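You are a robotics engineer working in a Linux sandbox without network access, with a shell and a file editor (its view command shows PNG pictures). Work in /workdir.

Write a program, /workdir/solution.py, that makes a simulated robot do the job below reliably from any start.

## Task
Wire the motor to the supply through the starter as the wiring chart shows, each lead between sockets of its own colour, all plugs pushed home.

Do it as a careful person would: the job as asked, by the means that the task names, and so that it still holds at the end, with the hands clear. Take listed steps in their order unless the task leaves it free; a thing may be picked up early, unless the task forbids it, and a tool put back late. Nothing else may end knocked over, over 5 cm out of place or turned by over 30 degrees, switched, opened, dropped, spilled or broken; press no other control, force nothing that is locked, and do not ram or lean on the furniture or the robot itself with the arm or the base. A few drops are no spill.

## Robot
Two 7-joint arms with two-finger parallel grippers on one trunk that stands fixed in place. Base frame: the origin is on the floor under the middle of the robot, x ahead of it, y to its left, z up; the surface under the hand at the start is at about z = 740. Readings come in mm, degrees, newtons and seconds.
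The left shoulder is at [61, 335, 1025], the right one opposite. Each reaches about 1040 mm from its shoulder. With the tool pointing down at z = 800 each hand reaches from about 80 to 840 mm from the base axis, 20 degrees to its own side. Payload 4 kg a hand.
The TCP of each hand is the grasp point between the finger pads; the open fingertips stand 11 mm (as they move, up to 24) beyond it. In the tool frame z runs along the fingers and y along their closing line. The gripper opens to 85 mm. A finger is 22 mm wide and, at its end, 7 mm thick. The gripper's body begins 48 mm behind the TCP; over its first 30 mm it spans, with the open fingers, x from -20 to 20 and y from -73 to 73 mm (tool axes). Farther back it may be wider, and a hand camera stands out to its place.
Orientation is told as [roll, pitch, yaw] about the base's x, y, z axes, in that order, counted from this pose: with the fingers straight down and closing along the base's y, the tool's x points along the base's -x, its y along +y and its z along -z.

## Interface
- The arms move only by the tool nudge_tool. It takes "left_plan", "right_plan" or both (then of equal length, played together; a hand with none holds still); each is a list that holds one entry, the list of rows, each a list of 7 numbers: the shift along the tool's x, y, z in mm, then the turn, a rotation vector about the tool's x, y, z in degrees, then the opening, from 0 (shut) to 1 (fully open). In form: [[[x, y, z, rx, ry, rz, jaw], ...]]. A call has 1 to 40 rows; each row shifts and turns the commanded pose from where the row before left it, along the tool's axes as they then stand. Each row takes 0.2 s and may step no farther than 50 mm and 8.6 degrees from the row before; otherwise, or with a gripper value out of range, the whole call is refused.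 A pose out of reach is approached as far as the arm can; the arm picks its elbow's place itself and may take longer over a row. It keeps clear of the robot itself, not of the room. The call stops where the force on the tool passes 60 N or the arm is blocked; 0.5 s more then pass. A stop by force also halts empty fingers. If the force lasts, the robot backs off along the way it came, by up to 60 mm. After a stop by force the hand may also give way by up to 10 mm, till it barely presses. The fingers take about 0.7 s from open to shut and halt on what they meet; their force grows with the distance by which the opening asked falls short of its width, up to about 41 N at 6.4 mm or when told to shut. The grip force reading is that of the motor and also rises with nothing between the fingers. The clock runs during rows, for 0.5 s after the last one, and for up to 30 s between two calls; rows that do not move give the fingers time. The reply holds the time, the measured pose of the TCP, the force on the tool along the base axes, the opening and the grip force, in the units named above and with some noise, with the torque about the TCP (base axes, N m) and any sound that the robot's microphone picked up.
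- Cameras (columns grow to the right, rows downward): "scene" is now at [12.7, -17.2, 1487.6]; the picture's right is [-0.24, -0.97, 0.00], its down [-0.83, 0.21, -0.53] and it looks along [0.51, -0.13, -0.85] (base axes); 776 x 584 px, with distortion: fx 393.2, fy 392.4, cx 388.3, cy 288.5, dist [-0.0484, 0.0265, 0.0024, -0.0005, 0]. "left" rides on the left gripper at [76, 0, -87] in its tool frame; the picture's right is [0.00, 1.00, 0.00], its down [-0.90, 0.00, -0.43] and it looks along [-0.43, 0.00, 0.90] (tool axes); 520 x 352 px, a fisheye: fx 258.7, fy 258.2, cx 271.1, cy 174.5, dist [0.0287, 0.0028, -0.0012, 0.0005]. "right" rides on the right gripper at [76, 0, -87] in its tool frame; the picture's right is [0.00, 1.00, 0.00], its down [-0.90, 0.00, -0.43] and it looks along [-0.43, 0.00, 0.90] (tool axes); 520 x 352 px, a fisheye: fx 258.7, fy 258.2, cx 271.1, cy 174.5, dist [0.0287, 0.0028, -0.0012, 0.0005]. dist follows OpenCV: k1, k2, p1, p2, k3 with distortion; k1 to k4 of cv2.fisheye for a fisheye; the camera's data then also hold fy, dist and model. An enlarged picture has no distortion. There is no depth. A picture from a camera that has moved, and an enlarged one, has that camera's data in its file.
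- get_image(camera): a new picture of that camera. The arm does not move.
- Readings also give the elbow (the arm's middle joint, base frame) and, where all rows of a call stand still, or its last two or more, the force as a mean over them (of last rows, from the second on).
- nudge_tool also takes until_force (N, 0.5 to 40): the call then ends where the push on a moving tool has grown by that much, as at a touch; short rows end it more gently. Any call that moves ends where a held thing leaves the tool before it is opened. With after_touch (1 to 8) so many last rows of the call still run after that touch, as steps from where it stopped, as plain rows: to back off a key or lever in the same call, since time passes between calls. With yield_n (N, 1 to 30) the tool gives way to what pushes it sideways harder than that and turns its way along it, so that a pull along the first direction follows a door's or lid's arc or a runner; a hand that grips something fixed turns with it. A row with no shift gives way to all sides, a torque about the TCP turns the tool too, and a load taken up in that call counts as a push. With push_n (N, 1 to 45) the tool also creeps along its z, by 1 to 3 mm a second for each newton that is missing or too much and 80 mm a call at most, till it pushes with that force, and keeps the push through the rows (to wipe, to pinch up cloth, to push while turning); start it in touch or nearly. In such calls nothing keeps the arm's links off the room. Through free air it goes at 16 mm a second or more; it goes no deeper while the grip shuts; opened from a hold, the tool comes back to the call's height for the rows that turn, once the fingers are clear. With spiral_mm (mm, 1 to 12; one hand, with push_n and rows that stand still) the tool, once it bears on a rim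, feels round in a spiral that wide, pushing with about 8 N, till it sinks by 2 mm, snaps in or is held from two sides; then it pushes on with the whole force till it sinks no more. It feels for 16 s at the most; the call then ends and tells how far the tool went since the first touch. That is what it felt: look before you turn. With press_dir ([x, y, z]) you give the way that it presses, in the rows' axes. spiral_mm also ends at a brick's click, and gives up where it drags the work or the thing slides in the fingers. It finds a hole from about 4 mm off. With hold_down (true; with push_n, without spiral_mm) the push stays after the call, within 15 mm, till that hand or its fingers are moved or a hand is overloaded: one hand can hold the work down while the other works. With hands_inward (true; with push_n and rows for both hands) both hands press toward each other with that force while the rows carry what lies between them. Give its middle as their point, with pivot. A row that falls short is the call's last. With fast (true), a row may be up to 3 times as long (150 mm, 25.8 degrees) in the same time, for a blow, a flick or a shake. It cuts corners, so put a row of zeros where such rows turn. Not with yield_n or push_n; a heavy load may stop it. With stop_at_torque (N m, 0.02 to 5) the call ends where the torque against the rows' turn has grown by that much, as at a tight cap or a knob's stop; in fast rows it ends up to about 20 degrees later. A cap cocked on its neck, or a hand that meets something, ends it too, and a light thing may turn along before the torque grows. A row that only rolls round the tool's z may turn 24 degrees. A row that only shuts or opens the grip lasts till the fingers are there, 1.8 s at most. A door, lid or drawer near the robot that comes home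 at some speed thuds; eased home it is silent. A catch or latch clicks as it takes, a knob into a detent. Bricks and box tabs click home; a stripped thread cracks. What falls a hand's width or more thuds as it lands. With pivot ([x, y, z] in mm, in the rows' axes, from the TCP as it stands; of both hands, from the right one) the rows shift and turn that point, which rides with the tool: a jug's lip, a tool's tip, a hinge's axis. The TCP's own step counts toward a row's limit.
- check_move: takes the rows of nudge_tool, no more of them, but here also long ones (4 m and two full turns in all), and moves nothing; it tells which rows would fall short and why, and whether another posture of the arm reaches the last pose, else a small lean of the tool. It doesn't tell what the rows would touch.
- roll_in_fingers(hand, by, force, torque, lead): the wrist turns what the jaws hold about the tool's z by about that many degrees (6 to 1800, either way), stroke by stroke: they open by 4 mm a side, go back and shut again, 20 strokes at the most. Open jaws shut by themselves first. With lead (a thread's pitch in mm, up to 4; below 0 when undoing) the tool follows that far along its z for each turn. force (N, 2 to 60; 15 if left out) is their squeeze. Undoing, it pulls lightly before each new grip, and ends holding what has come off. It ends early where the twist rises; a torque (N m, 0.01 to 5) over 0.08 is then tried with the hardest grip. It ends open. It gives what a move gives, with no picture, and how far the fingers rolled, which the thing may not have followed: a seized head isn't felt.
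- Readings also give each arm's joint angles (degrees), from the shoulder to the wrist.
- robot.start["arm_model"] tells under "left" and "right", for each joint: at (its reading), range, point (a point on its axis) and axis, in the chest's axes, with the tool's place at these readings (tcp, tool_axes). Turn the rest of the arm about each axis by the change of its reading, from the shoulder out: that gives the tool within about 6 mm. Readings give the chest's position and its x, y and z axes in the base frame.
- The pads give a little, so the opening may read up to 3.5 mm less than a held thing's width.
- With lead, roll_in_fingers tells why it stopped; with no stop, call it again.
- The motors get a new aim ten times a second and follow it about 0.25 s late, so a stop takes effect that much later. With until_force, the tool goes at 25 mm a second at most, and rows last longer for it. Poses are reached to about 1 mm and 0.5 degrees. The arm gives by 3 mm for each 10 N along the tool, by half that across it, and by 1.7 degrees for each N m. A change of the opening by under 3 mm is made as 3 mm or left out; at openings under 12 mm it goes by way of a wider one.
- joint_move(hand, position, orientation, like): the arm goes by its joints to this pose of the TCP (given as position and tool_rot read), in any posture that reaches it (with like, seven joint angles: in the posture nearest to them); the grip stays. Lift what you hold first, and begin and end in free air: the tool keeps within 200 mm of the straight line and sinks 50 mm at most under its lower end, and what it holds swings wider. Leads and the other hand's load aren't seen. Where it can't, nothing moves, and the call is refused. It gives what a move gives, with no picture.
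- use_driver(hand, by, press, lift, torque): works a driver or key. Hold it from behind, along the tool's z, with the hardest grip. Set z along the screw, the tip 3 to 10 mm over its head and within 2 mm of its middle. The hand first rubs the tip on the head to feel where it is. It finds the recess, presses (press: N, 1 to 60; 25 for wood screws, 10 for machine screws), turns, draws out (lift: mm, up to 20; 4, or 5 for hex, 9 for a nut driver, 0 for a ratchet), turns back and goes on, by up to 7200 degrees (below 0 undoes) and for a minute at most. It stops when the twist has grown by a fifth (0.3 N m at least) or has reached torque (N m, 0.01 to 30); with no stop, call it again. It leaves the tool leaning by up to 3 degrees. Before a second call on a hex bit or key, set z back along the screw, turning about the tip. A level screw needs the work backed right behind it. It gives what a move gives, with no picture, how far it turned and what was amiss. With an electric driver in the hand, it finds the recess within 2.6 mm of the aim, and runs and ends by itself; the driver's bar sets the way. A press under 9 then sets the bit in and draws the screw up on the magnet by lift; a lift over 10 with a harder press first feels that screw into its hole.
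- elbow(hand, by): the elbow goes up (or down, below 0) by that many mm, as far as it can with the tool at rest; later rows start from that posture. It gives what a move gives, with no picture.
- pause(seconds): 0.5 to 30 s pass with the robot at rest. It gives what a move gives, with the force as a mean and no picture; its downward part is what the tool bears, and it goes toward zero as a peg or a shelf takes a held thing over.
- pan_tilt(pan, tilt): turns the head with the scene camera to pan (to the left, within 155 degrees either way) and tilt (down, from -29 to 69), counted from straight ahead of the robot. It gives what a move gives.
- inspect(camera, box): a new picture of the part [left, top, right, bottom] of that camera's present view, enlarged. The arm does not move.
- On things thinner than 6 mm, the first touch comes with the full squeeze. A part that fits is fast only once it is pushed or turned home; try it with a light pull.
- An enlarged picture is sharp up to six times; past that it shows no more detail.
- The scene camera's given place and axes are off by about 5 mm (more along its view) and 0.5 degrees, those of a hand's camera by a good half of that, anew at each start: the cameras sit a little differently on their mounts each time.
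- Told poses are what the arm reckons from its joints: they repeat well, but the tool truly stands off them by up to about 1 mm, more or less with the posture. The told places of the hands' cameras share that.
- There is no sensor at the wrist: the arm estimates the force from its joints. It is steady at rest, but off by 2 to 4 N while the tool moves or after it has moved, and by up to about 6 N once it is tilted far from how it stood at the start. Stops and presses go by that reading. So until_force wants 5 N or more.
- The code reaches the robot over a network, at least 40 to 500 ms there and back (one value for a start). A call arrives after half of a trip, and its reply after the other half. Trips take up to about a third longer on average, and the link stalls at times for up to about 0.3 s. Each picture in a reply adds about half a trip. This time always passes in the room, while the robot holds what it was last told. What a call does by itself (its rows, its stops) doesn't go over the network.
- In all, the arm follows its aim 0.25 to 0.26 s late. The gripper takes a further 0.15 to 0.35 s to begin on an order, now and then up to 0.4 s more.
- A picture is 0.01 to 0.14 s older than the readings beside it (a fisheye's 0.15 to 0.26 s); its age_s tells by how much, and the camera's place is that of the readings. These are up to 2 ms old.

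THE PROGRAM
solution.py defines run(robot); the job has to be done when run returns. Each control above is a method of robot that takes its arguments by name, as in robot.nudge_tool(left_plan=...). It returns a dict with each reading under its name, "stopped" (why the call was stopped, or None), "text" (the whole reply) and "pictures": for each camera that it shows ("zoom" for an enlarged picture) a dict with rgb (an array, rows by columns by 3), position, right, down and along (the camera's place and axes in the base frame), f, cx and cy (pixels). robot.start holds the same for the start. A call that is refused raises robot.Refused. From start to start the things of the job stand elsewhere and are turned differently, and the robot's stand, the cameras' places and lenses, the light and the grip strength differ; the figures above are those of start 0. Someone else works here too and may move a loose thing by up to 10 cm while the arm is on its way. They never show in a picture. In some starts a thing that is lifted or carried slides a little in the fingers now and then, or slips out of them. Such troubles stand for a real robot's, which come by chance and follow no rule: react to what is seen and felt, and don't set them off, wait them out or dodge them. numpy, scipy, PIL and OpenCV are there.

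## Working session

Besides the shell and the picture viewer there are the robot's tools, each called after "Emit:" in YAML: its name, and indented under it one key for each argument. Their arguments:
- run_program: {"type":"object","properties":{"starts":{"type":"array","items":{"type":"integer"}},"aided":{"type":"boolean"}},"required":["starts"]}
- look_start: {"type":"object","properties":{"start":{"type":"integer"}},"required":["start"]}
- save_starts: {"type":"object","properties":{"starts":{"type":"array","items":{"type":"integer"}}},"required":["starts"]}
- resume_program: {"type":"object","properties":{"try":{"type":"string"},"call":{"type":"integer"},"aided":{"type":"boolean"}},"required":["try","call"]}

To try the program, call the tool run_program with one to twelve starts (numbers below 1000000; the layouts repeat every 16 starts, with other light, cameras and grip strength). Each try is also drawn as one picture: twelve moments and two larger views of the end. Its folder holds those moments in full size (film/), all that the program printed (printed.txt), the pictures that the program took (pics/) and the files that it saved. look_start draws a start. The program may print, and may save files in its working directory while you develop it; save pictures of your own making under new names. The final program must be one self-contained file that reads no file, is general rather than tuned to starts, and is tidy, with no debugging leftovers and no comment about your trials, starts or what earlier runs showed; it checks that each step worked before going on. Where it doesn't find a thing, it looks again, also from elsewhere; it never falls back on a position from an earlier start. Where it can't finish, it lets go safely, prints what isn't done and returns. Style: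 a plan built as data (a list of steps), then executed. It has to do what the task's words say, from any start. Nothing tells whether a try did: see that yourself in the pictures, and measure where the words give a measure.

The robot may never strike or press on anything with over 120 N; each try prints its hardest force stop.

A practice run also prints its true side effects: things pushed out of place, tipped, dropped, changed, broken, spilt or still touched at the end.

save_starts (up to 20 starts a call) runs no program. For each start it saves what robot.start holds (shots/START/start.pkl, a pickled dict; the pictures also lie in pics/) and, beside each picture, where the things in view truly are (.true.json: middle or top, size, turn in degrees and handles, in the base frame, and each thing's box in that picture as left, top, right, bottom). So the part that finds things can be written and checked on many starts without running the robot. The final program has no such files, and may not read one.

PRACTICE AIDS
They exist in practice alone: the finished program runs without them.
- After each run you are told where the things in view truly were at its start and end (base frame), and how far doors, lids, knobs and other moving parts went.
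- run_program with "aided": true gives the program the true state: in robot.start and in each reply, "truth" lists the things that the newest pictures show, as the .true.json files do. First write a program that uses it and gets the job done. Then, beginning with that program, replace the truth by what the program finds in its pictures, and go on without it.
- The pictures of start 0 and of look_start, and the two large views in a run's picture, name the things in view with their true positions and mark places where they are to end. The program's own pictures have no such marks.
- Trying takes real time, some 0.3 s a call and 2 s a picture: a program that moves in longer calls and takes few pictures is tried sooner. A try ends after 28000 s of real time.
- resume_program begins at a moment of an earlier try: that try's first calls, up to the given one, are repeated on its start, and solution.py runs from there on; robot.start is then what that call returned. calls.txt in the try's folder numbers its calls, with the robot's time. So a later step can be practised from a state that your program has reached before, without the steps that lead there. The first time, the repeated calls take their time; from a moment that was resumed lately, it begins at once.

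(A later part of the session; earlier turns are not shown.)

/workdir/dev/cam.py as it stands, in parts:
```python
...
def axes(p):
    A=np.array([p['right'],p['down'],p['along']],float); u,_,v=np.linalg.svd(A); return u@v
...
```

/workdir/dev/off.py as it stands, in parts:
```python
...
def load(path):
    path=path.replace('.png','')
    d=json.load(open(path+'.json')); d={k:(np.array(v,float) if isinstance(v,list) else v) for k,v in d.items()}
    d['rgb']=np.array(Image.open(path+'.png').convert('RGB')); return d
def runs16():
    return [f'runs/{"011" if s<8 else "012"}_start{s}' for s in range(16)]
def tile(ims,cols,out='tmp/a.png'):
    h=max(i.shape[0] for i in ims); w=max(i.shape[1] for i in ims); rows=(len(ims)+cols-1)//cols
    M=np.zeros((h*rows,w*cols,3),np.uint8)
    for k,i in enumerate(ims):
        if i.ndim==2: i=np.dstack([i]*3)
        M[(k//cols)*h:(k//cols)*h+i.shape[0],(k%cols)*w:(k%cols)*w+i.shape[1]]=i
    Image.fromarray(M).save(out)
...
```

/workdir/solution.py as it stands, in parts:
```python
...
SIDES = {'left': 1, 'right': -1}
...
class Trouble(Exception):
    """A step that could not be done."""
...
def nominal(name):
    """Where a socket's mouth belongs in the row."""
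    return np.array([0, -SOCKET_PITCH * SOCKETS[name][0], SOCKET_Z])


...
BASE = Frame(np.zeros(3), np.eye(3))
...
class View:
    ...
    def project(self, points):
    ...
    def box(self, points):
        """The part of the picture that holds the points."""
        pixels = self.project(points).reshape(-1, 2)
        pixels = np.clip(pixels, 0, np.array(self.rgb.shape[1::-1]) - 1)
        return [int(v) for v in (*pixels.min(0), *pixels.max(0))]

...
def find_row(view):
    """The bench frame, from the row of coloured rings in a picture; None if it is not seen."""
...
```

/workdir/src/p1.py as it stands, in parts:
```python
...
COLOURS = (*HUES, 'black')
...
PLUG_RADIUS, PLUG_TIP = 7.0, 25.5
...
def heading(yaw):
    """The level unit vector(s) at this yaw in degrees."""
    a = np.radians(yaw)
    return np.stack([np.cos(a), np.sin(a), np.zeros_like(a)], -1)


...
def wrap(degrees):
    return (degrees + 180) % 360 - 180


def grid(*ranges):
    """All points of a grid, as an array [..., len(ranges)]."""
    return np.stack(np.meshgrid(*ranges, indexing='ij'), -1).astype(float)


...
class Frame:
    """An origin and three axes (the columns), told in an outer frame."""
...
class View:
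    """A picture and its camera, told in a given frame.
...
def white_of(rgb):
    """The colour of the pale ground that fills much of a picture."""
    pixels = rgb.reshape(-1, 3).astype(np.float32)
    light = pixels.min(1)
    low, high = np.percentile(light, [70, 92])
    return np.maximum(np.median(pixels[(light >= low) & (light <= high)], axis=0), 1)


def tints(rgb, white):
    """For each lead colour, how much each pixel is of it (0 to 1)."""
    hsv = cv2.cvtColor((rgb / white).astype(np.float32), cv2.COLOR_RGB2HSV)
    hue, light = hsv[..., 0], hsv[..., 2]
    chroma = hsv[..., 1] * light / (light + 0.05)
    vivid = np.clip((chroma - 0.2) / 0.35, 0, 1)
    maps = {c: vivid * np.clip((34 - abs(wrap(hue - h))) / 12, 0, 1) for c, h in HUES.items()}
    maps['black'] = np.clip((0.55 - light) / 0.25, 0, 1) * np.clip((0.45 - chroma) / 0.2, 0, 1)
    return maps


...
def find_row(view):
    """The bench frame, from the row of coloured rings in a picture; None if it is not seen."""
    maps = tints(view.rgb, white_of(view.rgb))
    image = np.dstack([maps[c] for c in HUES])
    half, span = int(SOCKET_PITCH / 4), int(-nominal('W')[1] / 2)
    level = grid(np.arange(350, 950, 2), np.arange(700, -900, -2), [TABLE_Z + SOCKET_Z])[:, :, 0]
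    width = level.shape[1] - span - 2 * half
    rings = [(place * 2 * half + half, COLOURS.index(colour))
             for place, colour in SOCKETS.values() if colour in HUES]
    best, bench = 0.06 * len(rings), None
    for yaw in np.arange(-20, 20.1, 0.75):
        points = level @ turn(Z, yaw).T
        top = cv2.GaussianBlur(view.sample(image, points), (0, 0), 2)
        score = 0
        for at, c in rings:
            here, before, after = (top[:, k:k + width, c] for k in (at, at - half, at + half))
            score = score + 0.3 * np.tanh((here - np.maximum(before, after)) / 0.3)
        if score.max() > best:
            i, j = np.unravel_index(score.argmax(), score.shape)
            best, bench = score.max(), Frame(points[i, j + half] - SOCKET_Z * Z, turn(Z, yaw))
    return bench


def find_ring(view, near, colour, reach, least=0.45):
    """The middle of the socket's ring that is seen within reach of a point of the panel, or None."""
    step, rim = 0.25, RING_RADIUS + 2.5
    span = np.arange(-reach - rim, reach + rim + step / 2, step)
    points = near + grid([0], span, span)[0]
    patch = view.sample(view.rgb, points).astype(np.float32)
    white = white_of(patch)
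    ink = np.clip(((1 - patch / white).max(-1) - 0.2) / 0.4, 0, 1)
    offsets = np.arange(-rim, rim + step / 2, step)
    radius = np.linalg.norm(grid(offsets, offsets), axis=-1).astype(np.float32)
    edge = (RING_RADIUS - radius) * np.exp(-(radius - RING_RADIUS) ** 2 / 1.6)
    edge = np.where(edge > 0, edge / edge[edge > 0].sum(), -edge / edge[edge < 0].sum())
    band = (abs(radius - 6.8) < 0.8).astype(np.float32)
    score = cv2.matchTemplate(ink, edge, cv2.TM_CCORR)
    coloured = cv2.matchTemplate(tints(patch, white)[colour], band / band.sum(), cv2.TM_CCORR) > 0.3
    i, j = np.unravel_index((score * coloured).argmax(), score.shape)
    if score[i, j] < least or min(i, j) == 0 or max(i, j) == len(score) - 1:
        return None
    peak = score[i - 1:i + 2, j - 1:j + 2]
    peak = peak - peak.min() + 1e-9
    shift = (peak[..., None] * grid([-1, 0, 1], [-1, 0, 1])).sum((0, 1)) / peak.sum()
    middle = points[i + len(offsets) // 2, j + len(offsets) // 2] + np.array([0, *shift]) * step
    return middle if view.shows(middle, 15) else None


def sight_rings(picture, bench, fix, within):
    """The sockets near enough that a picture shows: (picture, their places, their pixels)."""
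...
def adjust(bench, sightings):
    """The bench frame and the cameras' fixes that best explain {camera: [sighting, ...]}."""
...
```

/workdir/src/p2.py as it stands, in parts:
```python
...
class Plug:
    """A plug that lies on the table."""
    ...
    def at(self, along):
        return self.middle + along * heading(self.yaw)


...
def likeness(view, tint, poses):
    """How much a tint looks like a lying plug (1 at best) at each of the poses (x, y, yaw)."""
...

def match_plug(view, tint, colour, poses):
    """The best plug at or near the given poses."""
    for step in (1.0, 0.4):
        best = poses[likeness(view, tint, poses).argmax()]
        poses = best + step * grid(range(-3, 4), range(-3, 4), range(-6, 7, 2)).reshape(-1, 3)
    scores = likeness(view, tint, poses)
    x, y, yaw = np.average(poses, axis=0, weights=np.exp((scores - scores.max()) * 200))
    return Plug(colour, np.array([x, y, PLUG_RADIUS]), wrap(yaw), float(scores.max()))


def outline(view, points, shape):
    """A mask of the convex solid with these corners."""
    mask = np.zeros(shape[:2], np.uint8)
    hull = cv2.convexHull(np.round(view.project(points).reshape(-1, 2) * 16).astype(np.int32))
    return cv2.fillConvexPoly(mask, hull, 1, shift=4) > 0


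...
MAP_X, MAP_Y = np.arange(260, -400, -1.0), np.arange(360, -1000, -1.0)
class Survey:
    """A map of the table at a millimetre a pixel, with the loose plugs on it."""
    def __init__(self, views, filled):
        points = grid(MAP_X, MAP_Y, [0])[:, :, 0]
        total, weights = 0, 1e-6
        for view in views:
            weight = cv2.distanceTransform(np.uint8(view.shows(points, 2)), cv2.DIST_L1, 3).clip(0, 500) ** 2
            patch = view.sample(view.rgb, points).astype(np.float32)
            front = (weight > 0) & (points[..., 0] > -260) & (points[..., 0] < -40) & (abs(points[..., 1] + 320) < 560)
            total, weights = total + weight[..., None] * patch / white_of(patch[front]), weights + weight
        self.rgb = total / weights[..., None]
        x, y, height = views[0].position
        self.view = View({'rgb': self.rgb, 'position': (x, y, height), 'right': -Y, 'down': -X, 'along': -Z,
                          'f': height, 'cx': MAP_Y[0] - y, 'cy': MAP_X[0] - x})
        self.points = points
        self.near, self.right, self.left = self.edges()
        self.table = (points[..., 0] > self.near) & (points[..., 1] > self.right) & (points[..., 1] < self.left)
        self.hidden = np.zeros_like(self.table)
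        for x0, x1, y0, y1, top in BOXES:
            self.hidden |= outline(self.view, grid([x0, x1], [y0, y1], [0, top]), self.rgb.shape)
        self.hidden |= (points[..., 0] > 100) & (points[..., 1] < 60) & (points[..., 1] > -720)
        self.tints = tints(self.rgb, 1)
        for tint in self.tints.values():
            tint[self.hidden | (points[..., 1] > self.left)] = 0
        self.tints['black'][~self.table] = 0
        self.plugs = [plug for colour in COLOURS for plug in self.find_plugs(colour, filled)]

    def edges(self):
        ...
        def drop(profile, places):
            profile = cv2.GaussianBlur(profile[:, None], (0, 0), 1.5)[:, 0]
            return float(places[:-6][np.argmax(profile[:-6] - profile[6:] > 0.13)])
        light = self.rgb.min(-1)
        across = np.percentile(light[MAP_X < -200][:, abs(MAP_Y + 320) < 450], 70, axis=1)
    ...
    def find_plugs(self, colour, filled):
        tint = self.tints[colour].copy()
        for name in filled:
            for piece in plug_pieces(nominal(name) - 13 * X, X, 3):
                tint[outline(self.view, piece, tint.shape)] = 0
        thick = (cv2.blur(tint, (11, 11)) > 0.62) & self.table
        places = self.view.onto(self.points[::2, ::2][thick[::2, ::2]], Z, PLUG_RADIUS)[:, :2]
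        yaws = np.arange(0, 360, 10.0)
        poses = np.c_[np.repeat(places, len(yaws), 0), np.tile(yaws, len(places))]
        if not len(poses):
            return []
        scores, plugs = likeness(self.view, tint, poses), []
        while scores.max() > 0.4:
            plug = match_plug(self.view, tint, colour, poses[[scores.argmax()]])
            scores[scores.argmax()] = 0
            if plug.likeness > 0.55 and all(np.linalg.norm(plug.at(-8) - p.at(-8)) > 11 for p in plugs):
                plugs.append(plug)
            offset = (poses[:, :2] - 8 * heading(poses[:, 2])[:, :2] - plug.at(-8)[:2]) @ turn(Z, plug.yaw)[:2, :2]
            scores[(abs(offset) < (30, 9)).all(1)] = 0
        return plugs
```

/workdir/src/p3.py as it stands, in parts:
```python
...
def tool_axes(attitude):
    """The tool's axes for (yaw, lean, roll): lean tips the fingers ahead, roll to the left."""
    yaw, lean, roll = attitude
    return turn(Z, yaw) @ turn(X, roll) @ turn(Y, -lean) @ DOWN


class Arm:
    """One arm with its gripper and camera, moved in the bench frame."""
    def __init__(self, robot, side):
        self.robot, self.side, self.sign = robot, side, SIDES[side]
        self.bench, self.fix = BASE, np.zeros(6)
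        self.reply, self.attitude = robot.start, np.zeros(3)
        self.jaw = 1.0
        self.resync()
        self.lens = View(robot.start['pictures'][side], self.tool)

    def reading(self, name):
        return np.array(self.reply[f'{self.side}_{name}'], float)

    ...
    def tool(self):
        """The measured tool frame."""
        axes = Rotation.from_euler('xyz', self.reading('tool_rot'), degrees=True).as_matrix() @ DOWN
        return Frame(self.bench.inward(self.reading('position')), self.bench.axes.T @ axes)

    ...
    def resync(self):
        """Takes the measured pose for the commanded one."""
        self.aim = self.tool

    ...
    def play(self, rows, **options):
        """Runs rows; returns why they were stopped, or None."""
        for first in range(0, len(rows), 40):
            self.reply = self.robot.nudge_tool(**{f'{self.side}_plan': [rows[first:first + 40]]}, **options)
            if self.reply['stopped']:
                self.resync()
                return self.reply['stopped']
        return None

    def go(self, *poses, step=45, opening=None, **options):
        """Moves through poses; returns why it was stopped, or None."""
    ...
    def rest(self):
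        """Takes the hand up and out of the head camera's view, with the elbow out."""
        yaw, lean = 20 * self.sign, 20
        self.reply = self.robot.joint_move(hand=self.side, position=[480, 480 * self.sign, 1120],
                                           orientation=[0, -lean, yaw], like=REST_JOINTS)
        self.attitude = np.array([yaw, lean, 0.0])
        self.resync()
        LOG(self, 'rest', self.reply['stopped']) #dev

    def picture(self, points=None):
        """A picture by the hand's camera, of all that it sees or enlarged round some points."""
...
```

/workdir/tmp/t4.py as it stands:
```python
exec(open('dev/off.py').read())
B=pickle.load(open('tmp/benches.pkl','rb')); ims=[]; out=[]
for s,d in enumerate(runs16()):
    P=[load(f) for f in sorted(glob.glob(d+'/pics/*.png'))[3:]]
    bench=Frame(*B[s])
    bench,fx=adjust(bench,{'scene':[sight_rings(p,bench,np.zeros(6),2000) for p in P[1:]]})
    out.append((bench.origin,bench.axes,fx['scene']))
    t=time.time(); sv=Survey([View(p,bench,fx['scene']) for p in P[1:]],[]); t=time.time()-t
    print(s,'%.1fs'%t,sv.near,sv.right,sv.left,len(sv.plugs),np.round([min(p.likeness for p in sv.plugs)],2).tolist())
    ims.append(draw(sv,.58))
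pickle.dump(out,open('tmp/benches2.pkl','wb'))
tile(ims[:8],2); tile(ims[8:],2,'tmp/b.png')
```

View /workdir/tmp/a.png

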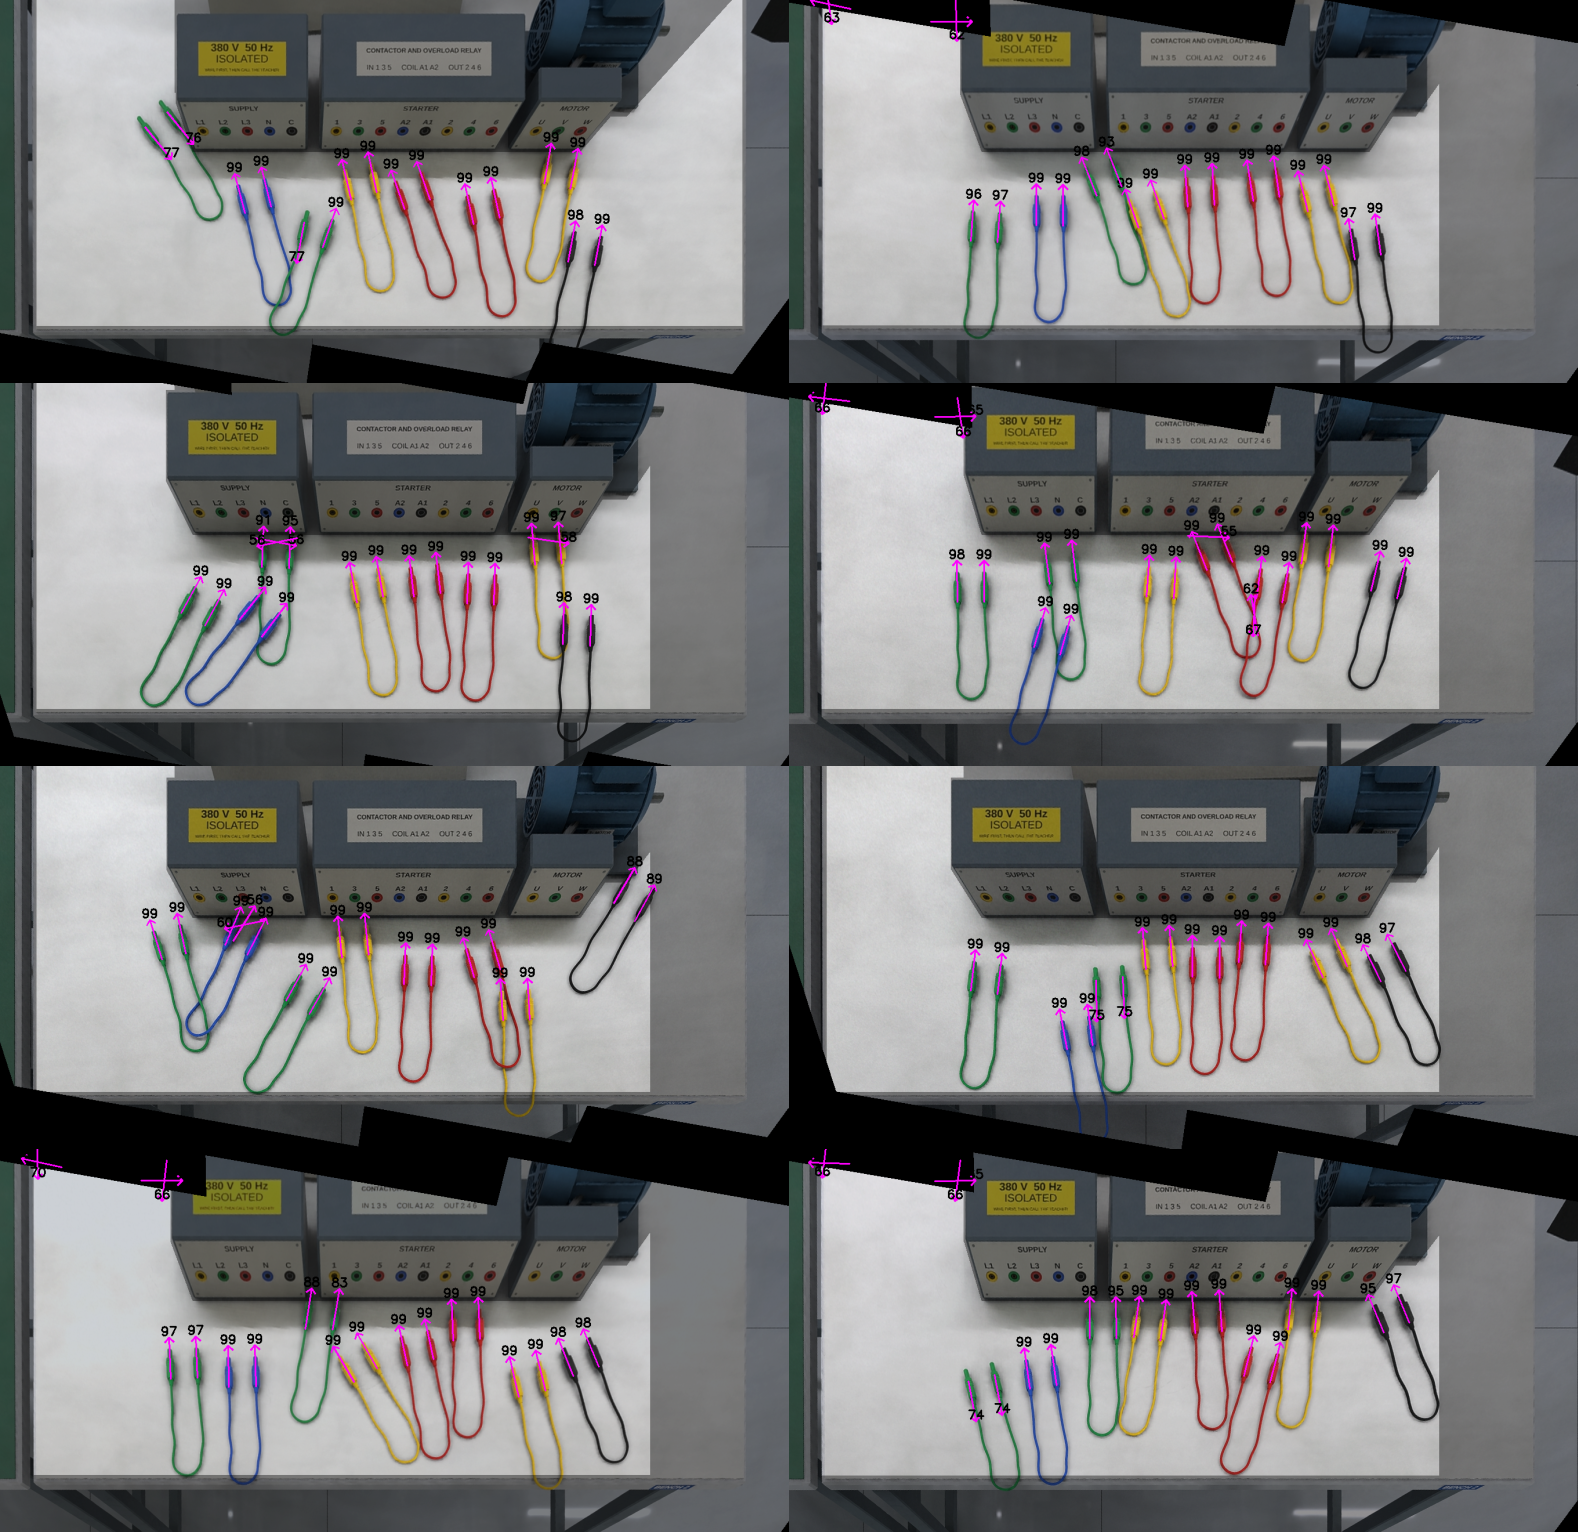

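View /workdir/tmp/b.png

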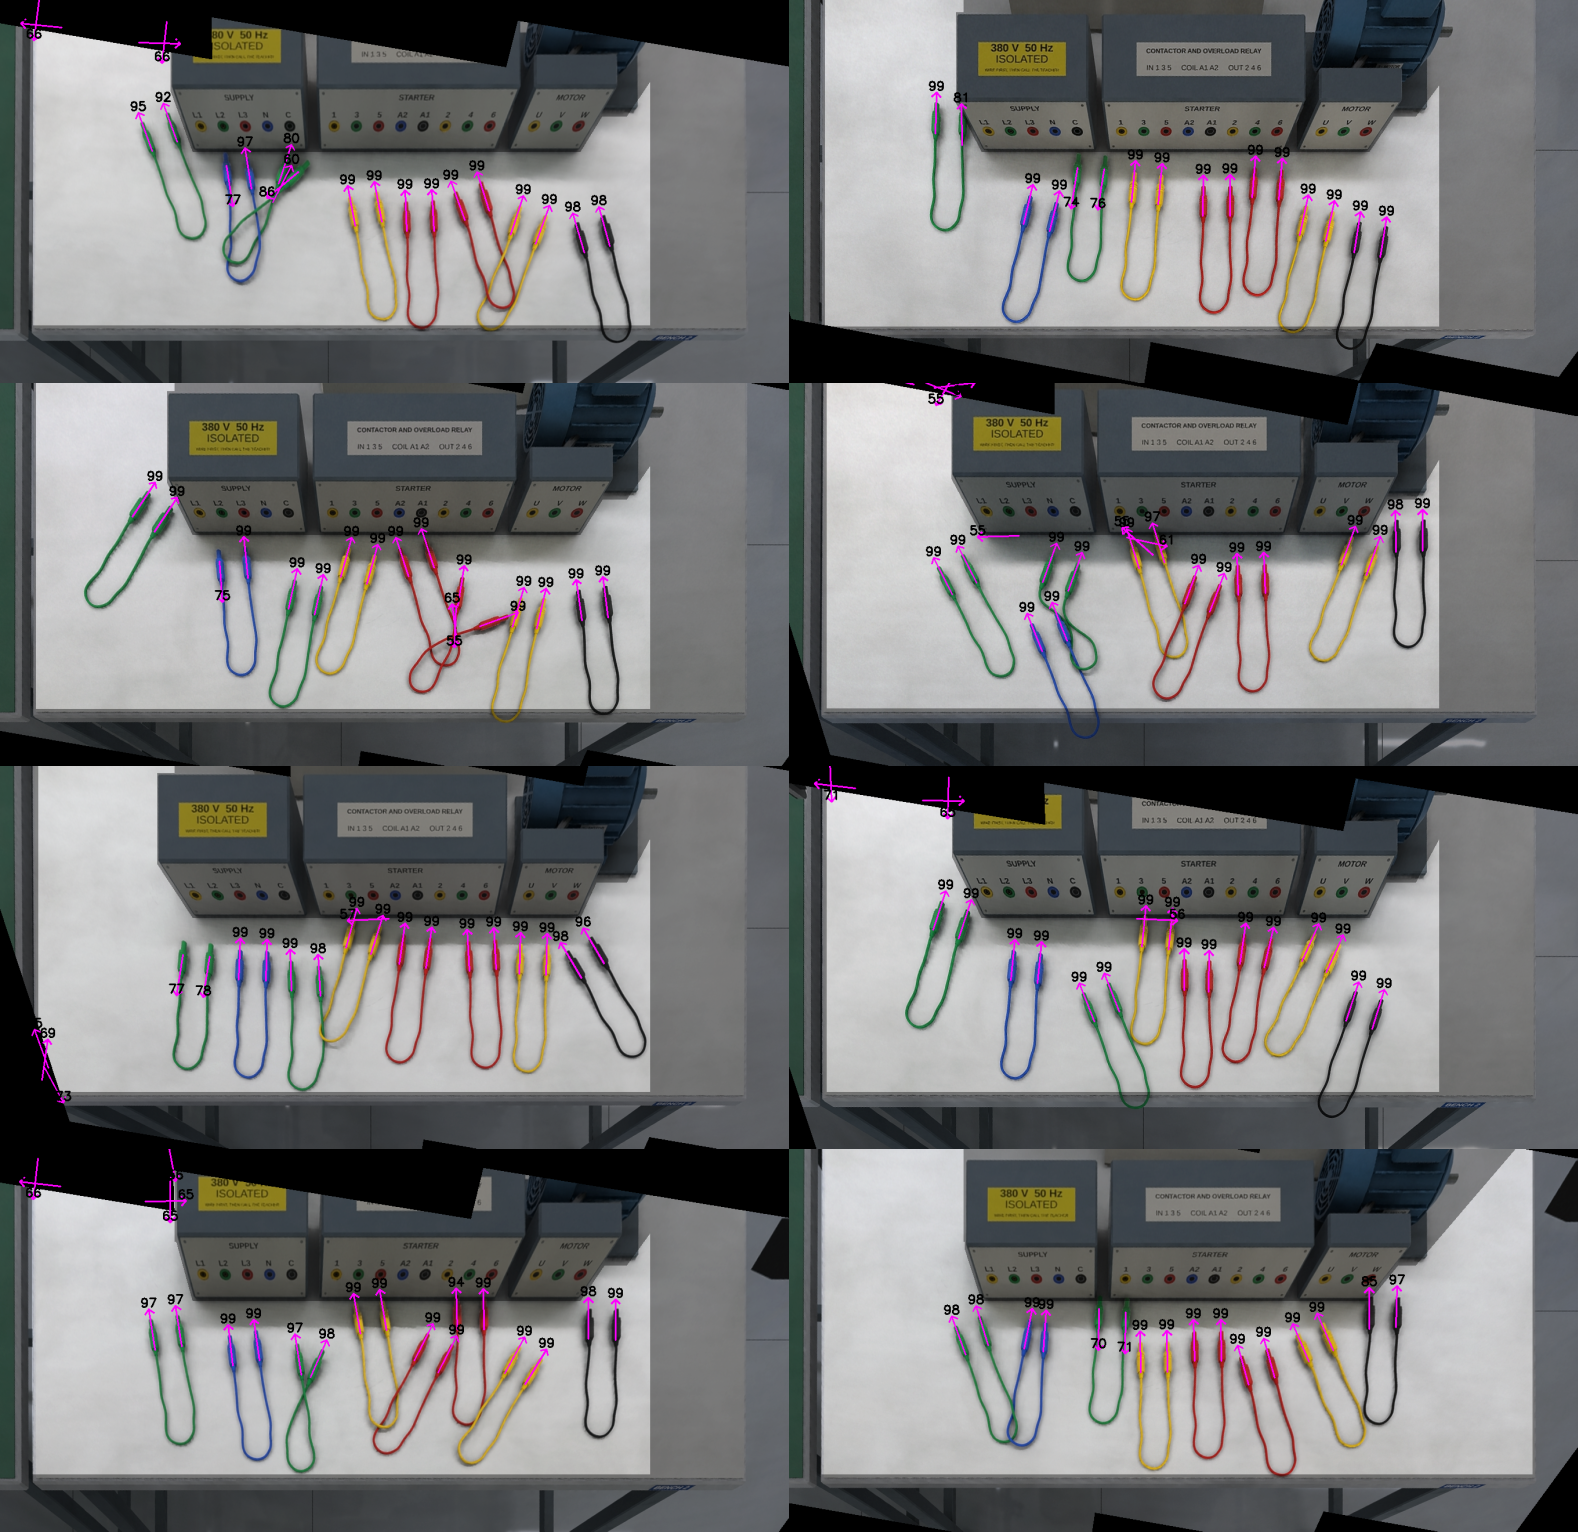

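```bash
cd /workdir; cat > tmp/t5.py <<'E'
exec(open('dev/off.py').read())
B=pickle.load(open('tmp/benches2.pkl','rb')); ims=[]
for s,(y0,y1,x0,x1) in ((0,(150,-250,100,-200)),(8,(100,-300,50,-250)),(15,(0,-400,50,-250)),(4,(-450,-850,100,-200))):
    P=[load(f) for f in sorted(glob.glob(runs16()[s]+'/pics/*.png'))[3:]]
    sv=Survey([View(p,Frame(*B[s][:2]),B[s][2]) for p in P[1:]],[])
    sl=np.s_[int(MAP_X[0]-x0):int(MAP_X[0]-x1),int(MAP_Y[0]-y0):int(MAP_Y[0]-y1)]
    ims+=[(sv.rgb[sl]*200).clip(0,255).astype(np.uint8)]+[(sv.tints[c][sl]*255).astype(np.uint8) for c in ('green','blue','black')]
    print(s,[(c,np.median(cv2.cvtColor(sv.rgb.astype(np.float32),cv2.COLOR_RGB2HSV)[cv2.erode(sv.tints[c],np.ones((5,5)))>.5],axis=0).round(2).tolist()) for c in COLOURS])
tile(ims,4)
E
python3 tmp/t5.py
```

```text
0 [('red', [1.6100000143051147, 0.7799999713897705, 0.8500000238418579]), ('yellow', [46.52000045776367, 0.8500000238418579, 0.9800000190734863]), ('green', [140.22999572753906, 0.699999988079071, 0.6499999761581421]), ('blue', [223.32000732421875, 0.7400000095367432, 0.8899999856948853]), ('black', [54.52000045776367, 0.03999999910593033, 0.20000000298023224])]
8 [('red', [1.2799999713897705, 0.7699999809265137, 0.8600000143051147]), ('yellow', [46.59000015258789, 0.8500000238418579, 1.0499999523162842]), ('green', [140.17999267578125, 0.699999988079071, 0.5899999737739563]), ('blue', [223.24000549316406, 0.7300000190734863, 0.8199999928474426]), ('black', [0.0, 0.0, 0.0])]
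15 [('red', [1.6699999570846558, 0.800000011920929, 0.8500000238418579]), ('yellow', [46.68000030517578, 0.8700000047683716, 1.0199999809265137]), ('green', [139.36000061035156, 0.7200000286102295, 0.6299999952316284]), ('blue', [223.1300048828125, 0.7599999904632568, 0.8799999952316284]), ('black', [72.8499984741211, 0.05000000074505806, 0.1899999976158142])]
4 [('red', [1.4199999570846558, 0.7799999713897705, 0.8700000047683716]), ('yellow', [46.599998474121094, 0.8600000143051147, 1.0099999904632568]), ('green', [140.35000610351562, 0.7200000286102295, 0.6600000262260437]), ('blue', [222.99000549316406, 0.75, 0.75]), ('black', [73.80999755859375, 0.05000000074505806, 0.3400000035762787])]
```

View /workdir/tmp/a.png

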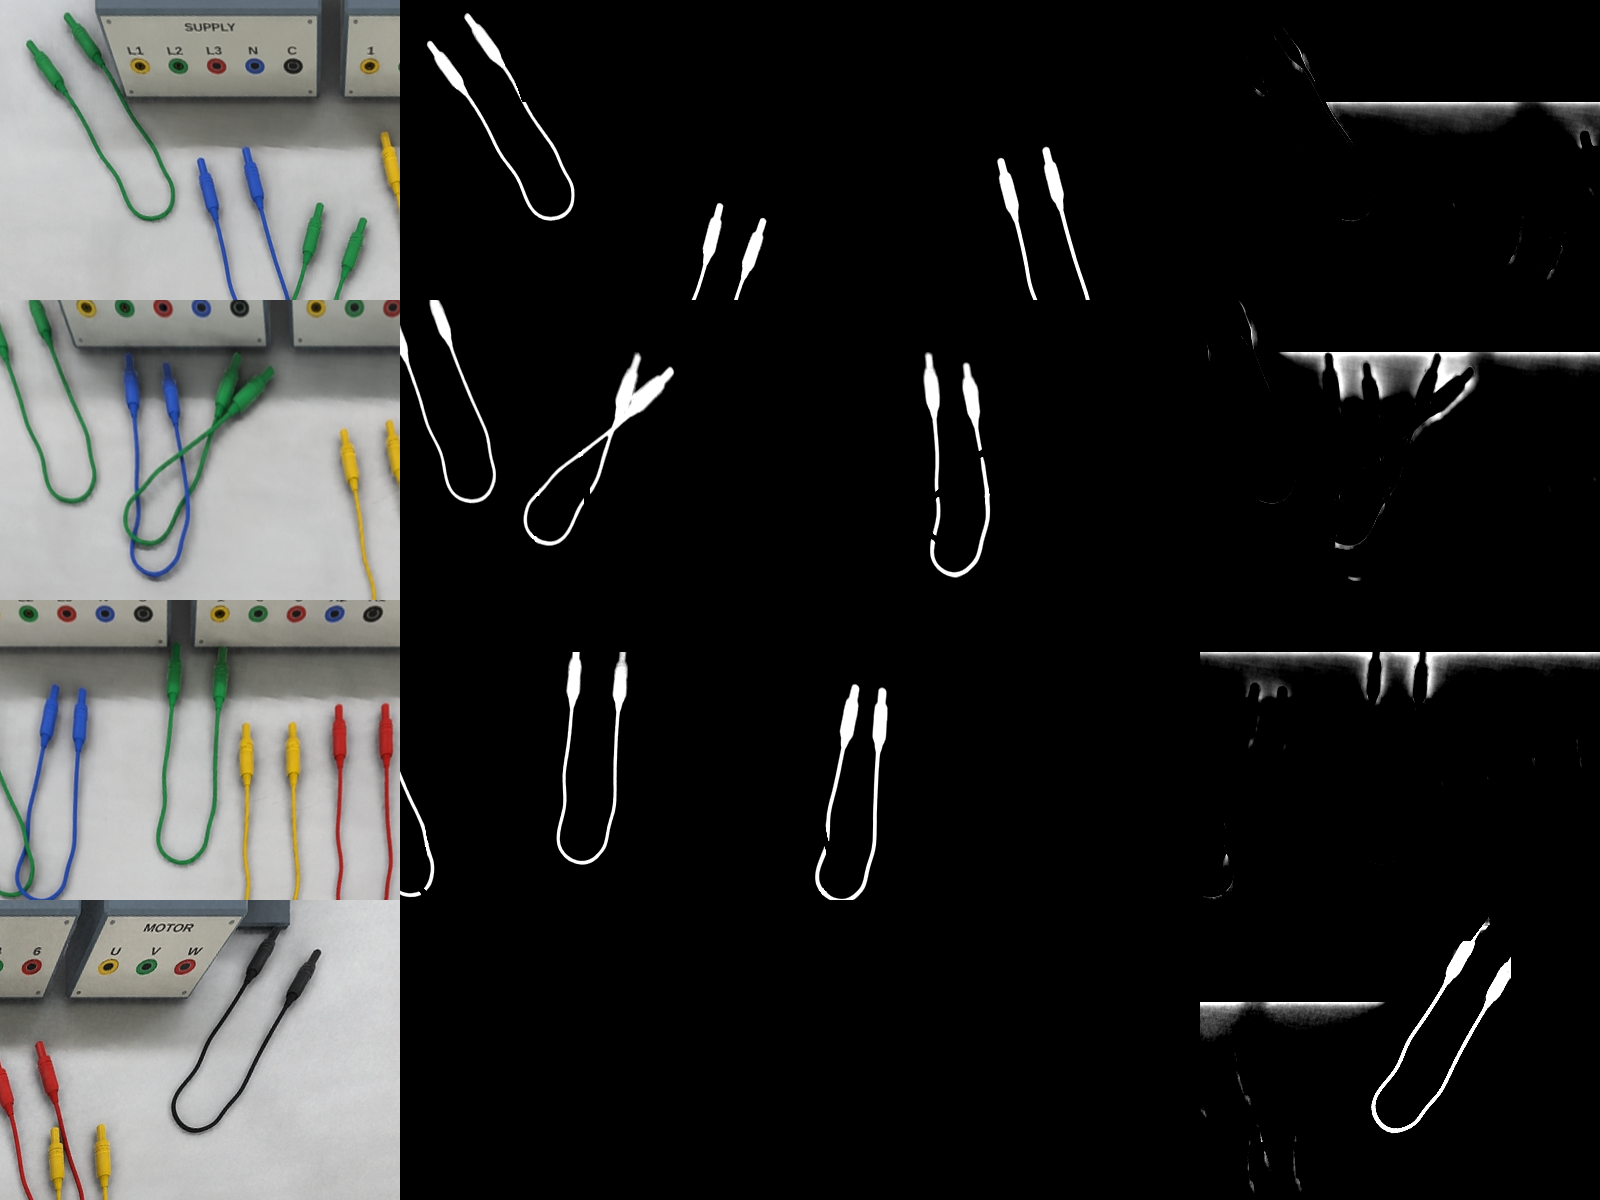

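```bash
cd /workdir; cat > tmp/t5.py <<'E'
exec(open('dev/off.py').read())
B=pickle.load(open('tmp/benches2.pkl','rb')); s=0
P=[load(f) for f in sorted(glob.glob(runs16()[s]+'/pics/*.png'))[3:]]
sv=Survey([View(p,Frame(*B[s][:2]),B[s][2]) for p in P[1:]],[])
for p in sv.plugs:
    if p.colour=='green':
        m=p.at(-16) if p.likeness<.8 else p.middle; y=p.yaw+180*(p.likeness<.8)
        q=match_plug(sv.view,sv.tints['green'],'green',np.array([[*m[:2],y]])); print(p,q)
        for dy in (-5,0,5): print([likeness(sv.view,sv.tints['green'],np.array([[*(q.middle[:2]+[0,d]),q.yaw+dy]]))[0].round(2).item() for d in (-1,0,1)])
E
python3 tmp/t5.py
```

```text
Plug(colour='green', middle=array([-146.5, -204.5,    7. ]), yaw=np.float64(-19.34155374501131), likeness=0.991656325591935) Plug(colour='green', middle=array([-146.5, -204.5,    7. ]), yaw=np.float64(-19.394398370662884), likeness=0.9924445705281363)
[0.64, 0.64, 0.61]
[0.92, 0.99, 0.91]
[0.63, 0.65, 0.68]
Plug(colour='green', middle=array([15.6, 90.8,  7. ]), yaw=np.float64(-140.72785910160218), likeness=0.7746701504155579) Plug(colour='green', middle=array([ 30.4, 103.1,   7. ]), yaw=np.float64(36.08508175814666), likeness=0.9814184821314281)
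[0.65, 0.62, 0.61]
[0.9, 0.98, 0.91]
[0.58, 0.62, 0.65]
Plug(colour='green', middle=array([-152.4, -160.1,    7. ]), yaw=np.float64(169.03610537999327), likeness=0.7738170942197837) Plug(colour='green', middle=array([-133.3, -163.4,    7. ]), yaw=np.float64(-14.227938503754103), likeness=0.9876898944377899)
[0.67, 0.64, 0.6]
[0.91, 0.99, 0.89]
[0.62, 0.65, 0.65]
Plug(colour='green', middle=array([41.6, 53.2,  7. ]), yaw=np.float64(-141.24790992843356), likeness=0.769749089744356) Plug(colour='green', middle=array([56.8, 65.7,  7. ]), yaw=np.float64(35.89378600067067), likeness=0.9601622581481932)
[0.66, 0.61, 0.59]
[0.89, 0.95, 0.88]
[0.59, 0.62, 0.64]
```

```bash
cd /workdir; python3 - <<'E'
s=open('src/p1.py').read()
s=s.replace('''def tints(rgb, white):''','''def evened(rgb, size):
    """A picture with its white ground at 1, and shadows wider than size pixels taken out."""
    rgb = (rgb / white_of(rgb)).astype(np.float32)
    ground = cv2.morphologyEx(cv2.blur(rgb.min(-1), (3, 3)), cv2.MORPH_CLOSE, np.ones((size, size)))
    return rgb / cv2.blur(ground, (5, 5)).clip(0.35, 1.2)[..., None]


def tints(rgb):''').replace("cv2.cvtColor((rgb / white).astype(np.float32)","cv2.cvtColor(rgb.astype(np.float32)")
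s=s.replace("tints(view.rgb, white_of(view.rgb))","tints(view.rgb / white_of(view.rgb))")
s=s.replace('''    white = white_of(patch)
    ink = np.clip(((1 - patch / white).max(-1) - 0.2) / 0.4, 0, 1)
''','''    patch /= white_of(patch)
    ink = np.clip((0.8 - patch.min(-1)) / 0.4, 0, 1)
''').replace("tints(patch, white)","tints(patch)")
s=s.replace('"""For each lead colour, how much each pixel is of it (0 to 1)."""','"""For each lead colour, how much each pixel of a white-balanced picture is of it (0 to 1)."""')
s=s.replace("(0.55 - light) / 0.25","(0.6 - light) / 0.25")
open('src/p1.py','w').write(s)
s=open('src/p2.py').read()
i=s.index("def match_plug("); j=s.index("def outline(")
s=s[:i]+'''def match_plug(view, tint, colour, poses):
    """The best plug at or near the given poses, either way round."""
    best, matches = poses[likeness(view, tint, poses).argmax()], []
    for pose in (best, best + [*(-16 * heading(best[2])[:2]), 180]):
        for step in (1.2, 0.4):
            poses = pose + step * grid(range(-3, 4), range(-3, 4), range(-6, 7, 2)).reshape(-1, 3)
            scores = likeness(view, tint, poses)
            pose = np.average(poses, axis=0, weights=np.exp((scores - scores.max()) * 200))
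        matches.append(Plug(colour, np.array([*pose[:2], PLUG_RADIUS]), wrap(pose[2]), float(scores.max())))
    return max(matches, key=lambda plug: plug.likeness)


'''+s[j:]
s=s.replace("total, weights = 0, 1e-6","total, weights = 1e-3, 1e-3")
s=s.replace("""            profile = cv2.GaussianBlur(profile[:, None], (0, 0), 1.5)[:, 0]
            return float(places[:-6][np.argmax(profile[:-6] - profile[6:] > 0.13)])
""","""            steps = abs(profile[:-4] - profile[4:])
            return float(places[1:][np.argmax(steps > 0.4 * steps.max())])
""")
s=s.replace("self.tints = tints(self.rgb, 1)","self.tints = tints(evened(self.rgb, 31))")
s=s.replace("plug.likeness > 0.55","plug.likeness > 0.7").replace("np.arange(0, 360, 10.0)","np.arange(0, 360, 7.5)").replace("while scores.max() > 0.4","while scores.max() > 0.5")
open('src/p2.py','w').write(s)
E
sed -i 's/ims.append(draw(sv,.58))/ims.append(draw(sv,.39))/; s/^tile.*/tile(ims,3)/' tmp/t4.py; python3 tmp/t4.py
```

```text
0 1.2s -304.0 -922.0 310.0 16 [0.97]
1 1.2s -304.0 -921.0 307.0 16 [0.96]
2 1.2s -305.0 -921.0 303.0 16 [0.96]
3 1.2s -305.0 -993.0 309.0 16 [0.98]
4 1.1s -305.0 -921.0 304.0 16 [0.89]
5 1.1s -305.0 -921.0 300.0 16 [0.98]
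6 1.1s -305.0 -921.0 307.0 16 [0.87]
7 1.2s -305.0 -996.0 309.0 16 [0.97]
8 1.1s -303.0 -922.0 308.0 16 [0.84]
9 1.1s -305.0 -921.0 305.0 16 [0.81]
10 1.2s -305.0 -921.0 304.0 16 [0.99]
11 1.2s -304.0 -921.0 301.0 16 [0.98]
12 1.2s -305.0 -920.0 300.0 16 [0.97]
13 1.1s -305.0 -921.0 301.0 16 [1.0]
14 1.2s -304.0 -922.0 309.0 16 [0.95]
15 1.1s -304.0 -922.0 309.0 16 [0.93]
```

```bash
cd /workdir; cat > tmp/t5.py <<'E'
exec(open('dev/off.py').read())
B=pickle.load(open('tmp/benches2.pkl','rb'))
for s in (3,7,12,14,9):
    P=[load(f) for f in sorted(glob.glob(runs16()[s]+'/pics/*.png'))[3:]]
    sv=Survey([View(p,Frame(*B[s][:2]),B[s][2]) for p in P[1:]],[])
    light=sv.rgb.min(-1); al=np.percentile(light[abs(MAP_X + 80) < 140], 70, axis=0); ac=np.percentile(light[MAP_X < -200][:, abs(MAP_Y + 320) < 450], 70, axis=1)
    f=lambda a:(a*100).round().astype(int)
    print(s,f(al[(MAP_Y<-912)&(MAP_Y>-932)]),'max inner',f(abs(al[4:]-al[:-4])[(MAP_Y[2:-2]>-910)&(MAP_Y[2:-2]<285)].max()),'\n  ',f(al[(MAP_Y<315)&(MAP_Y>290)][::-1]),'\n  ',f(ac[92:112]))
E
python3 tmp/t5.py; python3 - <<'E'
from PIL import Image
import numpy as np
a=np.array(Image.open('/workdir/runs/013_start0/pics/063_zoom.png')); print(a[200,430:520:2].min(1)); print(a[205,0:80:2].min(1))
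E
```

```text
3 [101 101 101 101 101 101 101 101 101  99  97  96  92  90  89  89  89  89  90] max inner 29 
   [103 103 103 103 103 103 103 102 102  99  96  96  93  87  89  92  92  91  91  92  94  70  44  43] 
   [96 96 96 96 95 96 96 96 96 96 95 95 95 96 93 72 70 77 79 81]
7 [101 101 100 100 100 100 100 100 100 100  98  96  95  91  91  91  91  91  91] max inner 56 
   [101 101 101 101 101 101 101 101 100  96  95  96  91  85  90  91  90  90  90  91  94  63  43  46] 
   [95 95 95 95 95 95 95 95 95 95 94 94 94 95 97 80 69 77 78 80]
12 [100 100 100 100 100 100  99  99 100 100  95  91  91  91  88  84  84  84  84] max inner 42 
   [102 102 102 102 102 102 101 100  99  97 100  95  57  31  42  44  43  43  43  44  45 100 100 100] 
   [97 97 97 98 97 97 97 97 97 97 97 97 97 98 91 68 73 80 82 82]
14 [101 101 101 101 101 101 101 100 100  99  98  96  93  88  86  86  86  86  86] max inner 42 
   [102 102 102 102 102 102 102 101  99  96  95  94  88  85  87  87  87  87  87  89  85  61  44  44] 
   [96 96 96 96 97 97 97 97 97 97 97 97 98 95 76 67 76 80 81 79]
9 [100 100 100 100 100 100 100 100 100 100 101  96  93  94  94  88  88  89  88] max inner 46 
   [102 102 102 102 102 102 102 102 101  96  96  95  89  88  88  93  68  27  44  43  42  43  43  44] 
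   [96 96 96 96 96 96 96 96 96 96 96 96 96 97 98 74 77 81 83 90]
[ 45  51  48  46  56 128 139  78  62  67  65  64  66  67  69  68  64  63
  64  66  61  62  68  64  66  64  65  67  65  65  65  66  66  66  79 129
 163 124  68  49  51  52  51  49  50]
[ 63  64  67  64  65  66  63  65  61  68  64  65  64  63  64  67  67  66
  63  63  73 126 155  92  45  48  47  48  47  49  51  50  50  57  57  58
  56  55  55  60]
```

```bash
cd /workdir; python3 - <<'E'
s=open('src/p2.py').read()
s=s.replace("""            steps = abs(profile[:-4] - profile[4:])
            return float(places[1:][np.argmax(steps > 0.4 * steps.max())])
""","""            return float(places[4:][np.argmax(np.append(abs(profile[:-7] - profile[7:]) > 0.06, True))])
""")
s=s.replace("np.percentile(light[abs(MAP_X + 80) < 140], 70, axis=0)","np.percentile(light[abs(MAP_X + 70) < 220], 88, axis=0)")
open('src/p2.py','w').write(s)
E
python3 tmp/t4.py | awk '{printf "%s %s %s | ", $3,$4,$5}'
cat > src/p4.py <<'E'


# ------------------------------------------------------------------ the work

class Wiring:
    """The robot at the bench, with what it knows of the job so far."""

    def __init__(self, robot):
        self.robot = robot
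        self.arms = {side: Arm(robot, side) for side in SIDES}
        self.bench, self.head_fix = BASE, np.zeros(6)
        self.filled, self.sightings = set(), {}

    # -------------------------------------------------------------- looking

    def head_pictures(self):
        """Three enlarged pictures that cover the table, with both hands out of the way."""
        for arm in self.arms.values():
            arm.rest()
        view = View(self.overview, self.bench, self.head_fix)
        boxes = [view.box(grid([-345, 230], [y, y - 450], [0])) for y in (330, -90, -510)]
        return [self.robot.inspect(camera='scene', box=box)['pictures']['zoom'] for box in boxes]

    def survey(self):
        survey = Survey([View(p, self.bench, self.head_fix) for p in self.head_pictures()], self.filled)
        SHOW(survey) #dev
        return survey

    def refine(self):
        self.bench, fixes = adjust(self.bench, self.sightings)
        self.head_fix = fixes['scene']
        for side, arm in self.arms.items():
            arm.bench, arm.fix = self.bench, fixes.get(side, arm.fix)
            arm.resync()

    def find_sockets(self):
        """Finds the row of sockets with the head camera."""
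        for arm in self.arms.values():
            arm.rest()
        for pan, tilt in ((-5, 55), (-20, 50), (12, 50), (-5, 40)):
            self.robot.pan_tilt(pan=pan, tilt=tilt)
            self.overview = self.robot.get_image(camera='scene')['pictures']['scene']
            self.bench = find_row(View(self.overview)) or BASE
            if self.bench is not BASE:
                self.sightings['scene'] = [sight_rings(p, self.bench, self.head_fix, 2000) for p in self.head_pictures()]
                if sum(len(places) for _, places, _ in self.sightings['scene']) >= 12:
                    return self.refine()
        raise Trouble('the sockets are not to be seen')

    def calibrate(self, side):
        """Looks at the sockets from several sides to learn how a hand's camera sits."""
        arm, seen = self.arms[side], []
        target = nominal('N' if side == 'left' else '2')
        for yaw, lean, roll in ((0, 10, 0), (-30, 15, 0), (0, 30, 8), (35, 15, 0), (0, 15, -25)):
            attitude = (yaw * arm.sign, lean, roll * arm.sign)
            arm.go((target - tool_axes(attitude) @ (arm.lens.position + 225 * arm.lens.axes[2]), attitude))
            seen.append(sight_rings(arm.picture(), self.bench, arm.fix, 330))
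        if sum(len(places) >= 3 for _, places, _ in seen) < 3:
            raise Trouble(f'the {side} camera does not see the sockets')
        self.sightings[side] = seen
        arm.rest()
        self.refine()
        NOTE('calib', side, [len(s[1]) for s in seen], self.bench.origin, self.bench.axes[1, 0] * 57.3, arm.fix, self.head_fix) #dev
E
python3 - <<'E'
s=open('/workdir/src/p3.py').read()
s=s.replace("""        yaw, lean = 20 * self.sign, 20
        self.reply""","""        if self.resting:
            return
        yaw, lean = 20 * self.sign, 20
        self.reply""").replace("""        self.attitude = np.array([yaw, lean, 0.0])
""","""        self.attitude, self.resting = np.array([yaw, lean, 0.0]), True
""").replace("self.jaw = 1.0\n","self.jaw, self.resting = 1.0, False\n").replace('''returns why they were stopped, or None."""
        for first''','''returns why they were stopped, or None."""
        self.resting = False
        for first''')
open('/workdir/src/p3.py','w').write(s)
E
cat > dev/log.py <<'E'


import time as _time, pickle as _pickle
np.set_printoptions(precision=1, suppress=True, linewidth=250)
_log = open('log.txt', 'w'); _n = [0]
def NOTE(*what):
    print(*[round(float(w), 2) if isinstance(w, (float, np.floating)) else w for w in what], file=_log, flush=True)
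def LOG(arm, *what):
    r = arm.reply
    NOTE('  t%.1f' % r['time'], arm.side[0], *[w for w in what if w is not None], arm.tool.origin, arm.attitude, 'e', arm.tool.origin - arm.aim.origin, 'F', arm.force, 'w', arm.reading('width'), arm.reading('grip_force'), 'j', arm.reading('joint angles').round().astype(int), *[l for l in r['text'].split('\n') if not l.startswith(('left_','right_','time','chest','head','left joints','right joints'))])
def SAVE(name, im):
    _n[0] += 1; cv2.imwrite('%03d_%s.jpg' % (_n[0], name), im[..., ::-1]); NOTE('saved', _n[0], name)
def SHOW(sv, scale=.6):
    im=(sv.rgb*200).clip(0,255).astype(np.uint8)
    for p in sv.plugs:
        a,b=[tuple(int(v) for v in sv.view.project(p.at(k))) for k in (30,55)]
        cv2.arrowedLine(im,a,b,(255,0,255),2,tipLength=.3)
    SAVE('map', cv2.resize(im,None,fx=scale,fy=scale,interpolation=cv2.INTER_AREA))
    NOTE('survey', sv.near, sv.right, sv.left, '; '.join('%s %d %d %d %.2f' % (p.colour[:3], *p.middle[:2], p.yaw, p.likeness) for p in sv.plugs))
E
cat > dev/build.sh <<'E'
#!/bin/bash
cd /workdir; cat src/p*.py dev/log.py $1 > solution.py; python3 -m py_compile solution.py
E
chmod +x dev/build.sh; ls runs/015_start0
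```

```text
-304.0 -922.0 298.0 | -304.0 -922.0 299.0 | -305.0 -923.0 299.0 | -305.0 -922.0 298.0 | -305.0 -921.0 297.0 | -305.0 -921.0 358.0 | -304.0 -924.0 299.0 | -305.0 -923.0 300.0 | -303.0 -921.0 298.0 | -305.0 -922.0 297.0 | -304.0 -925.0 299.0 | -304.0 -922.0 300.0 | -304.0 -922.0 358.0 | -304.0 -921.0 300.0 | -304.0 -922.0 297.0 | -304.0 -922.0 298.0 | calib.pkl
calls.txt
film
film.png
pics
printed.txt
solution.py
```

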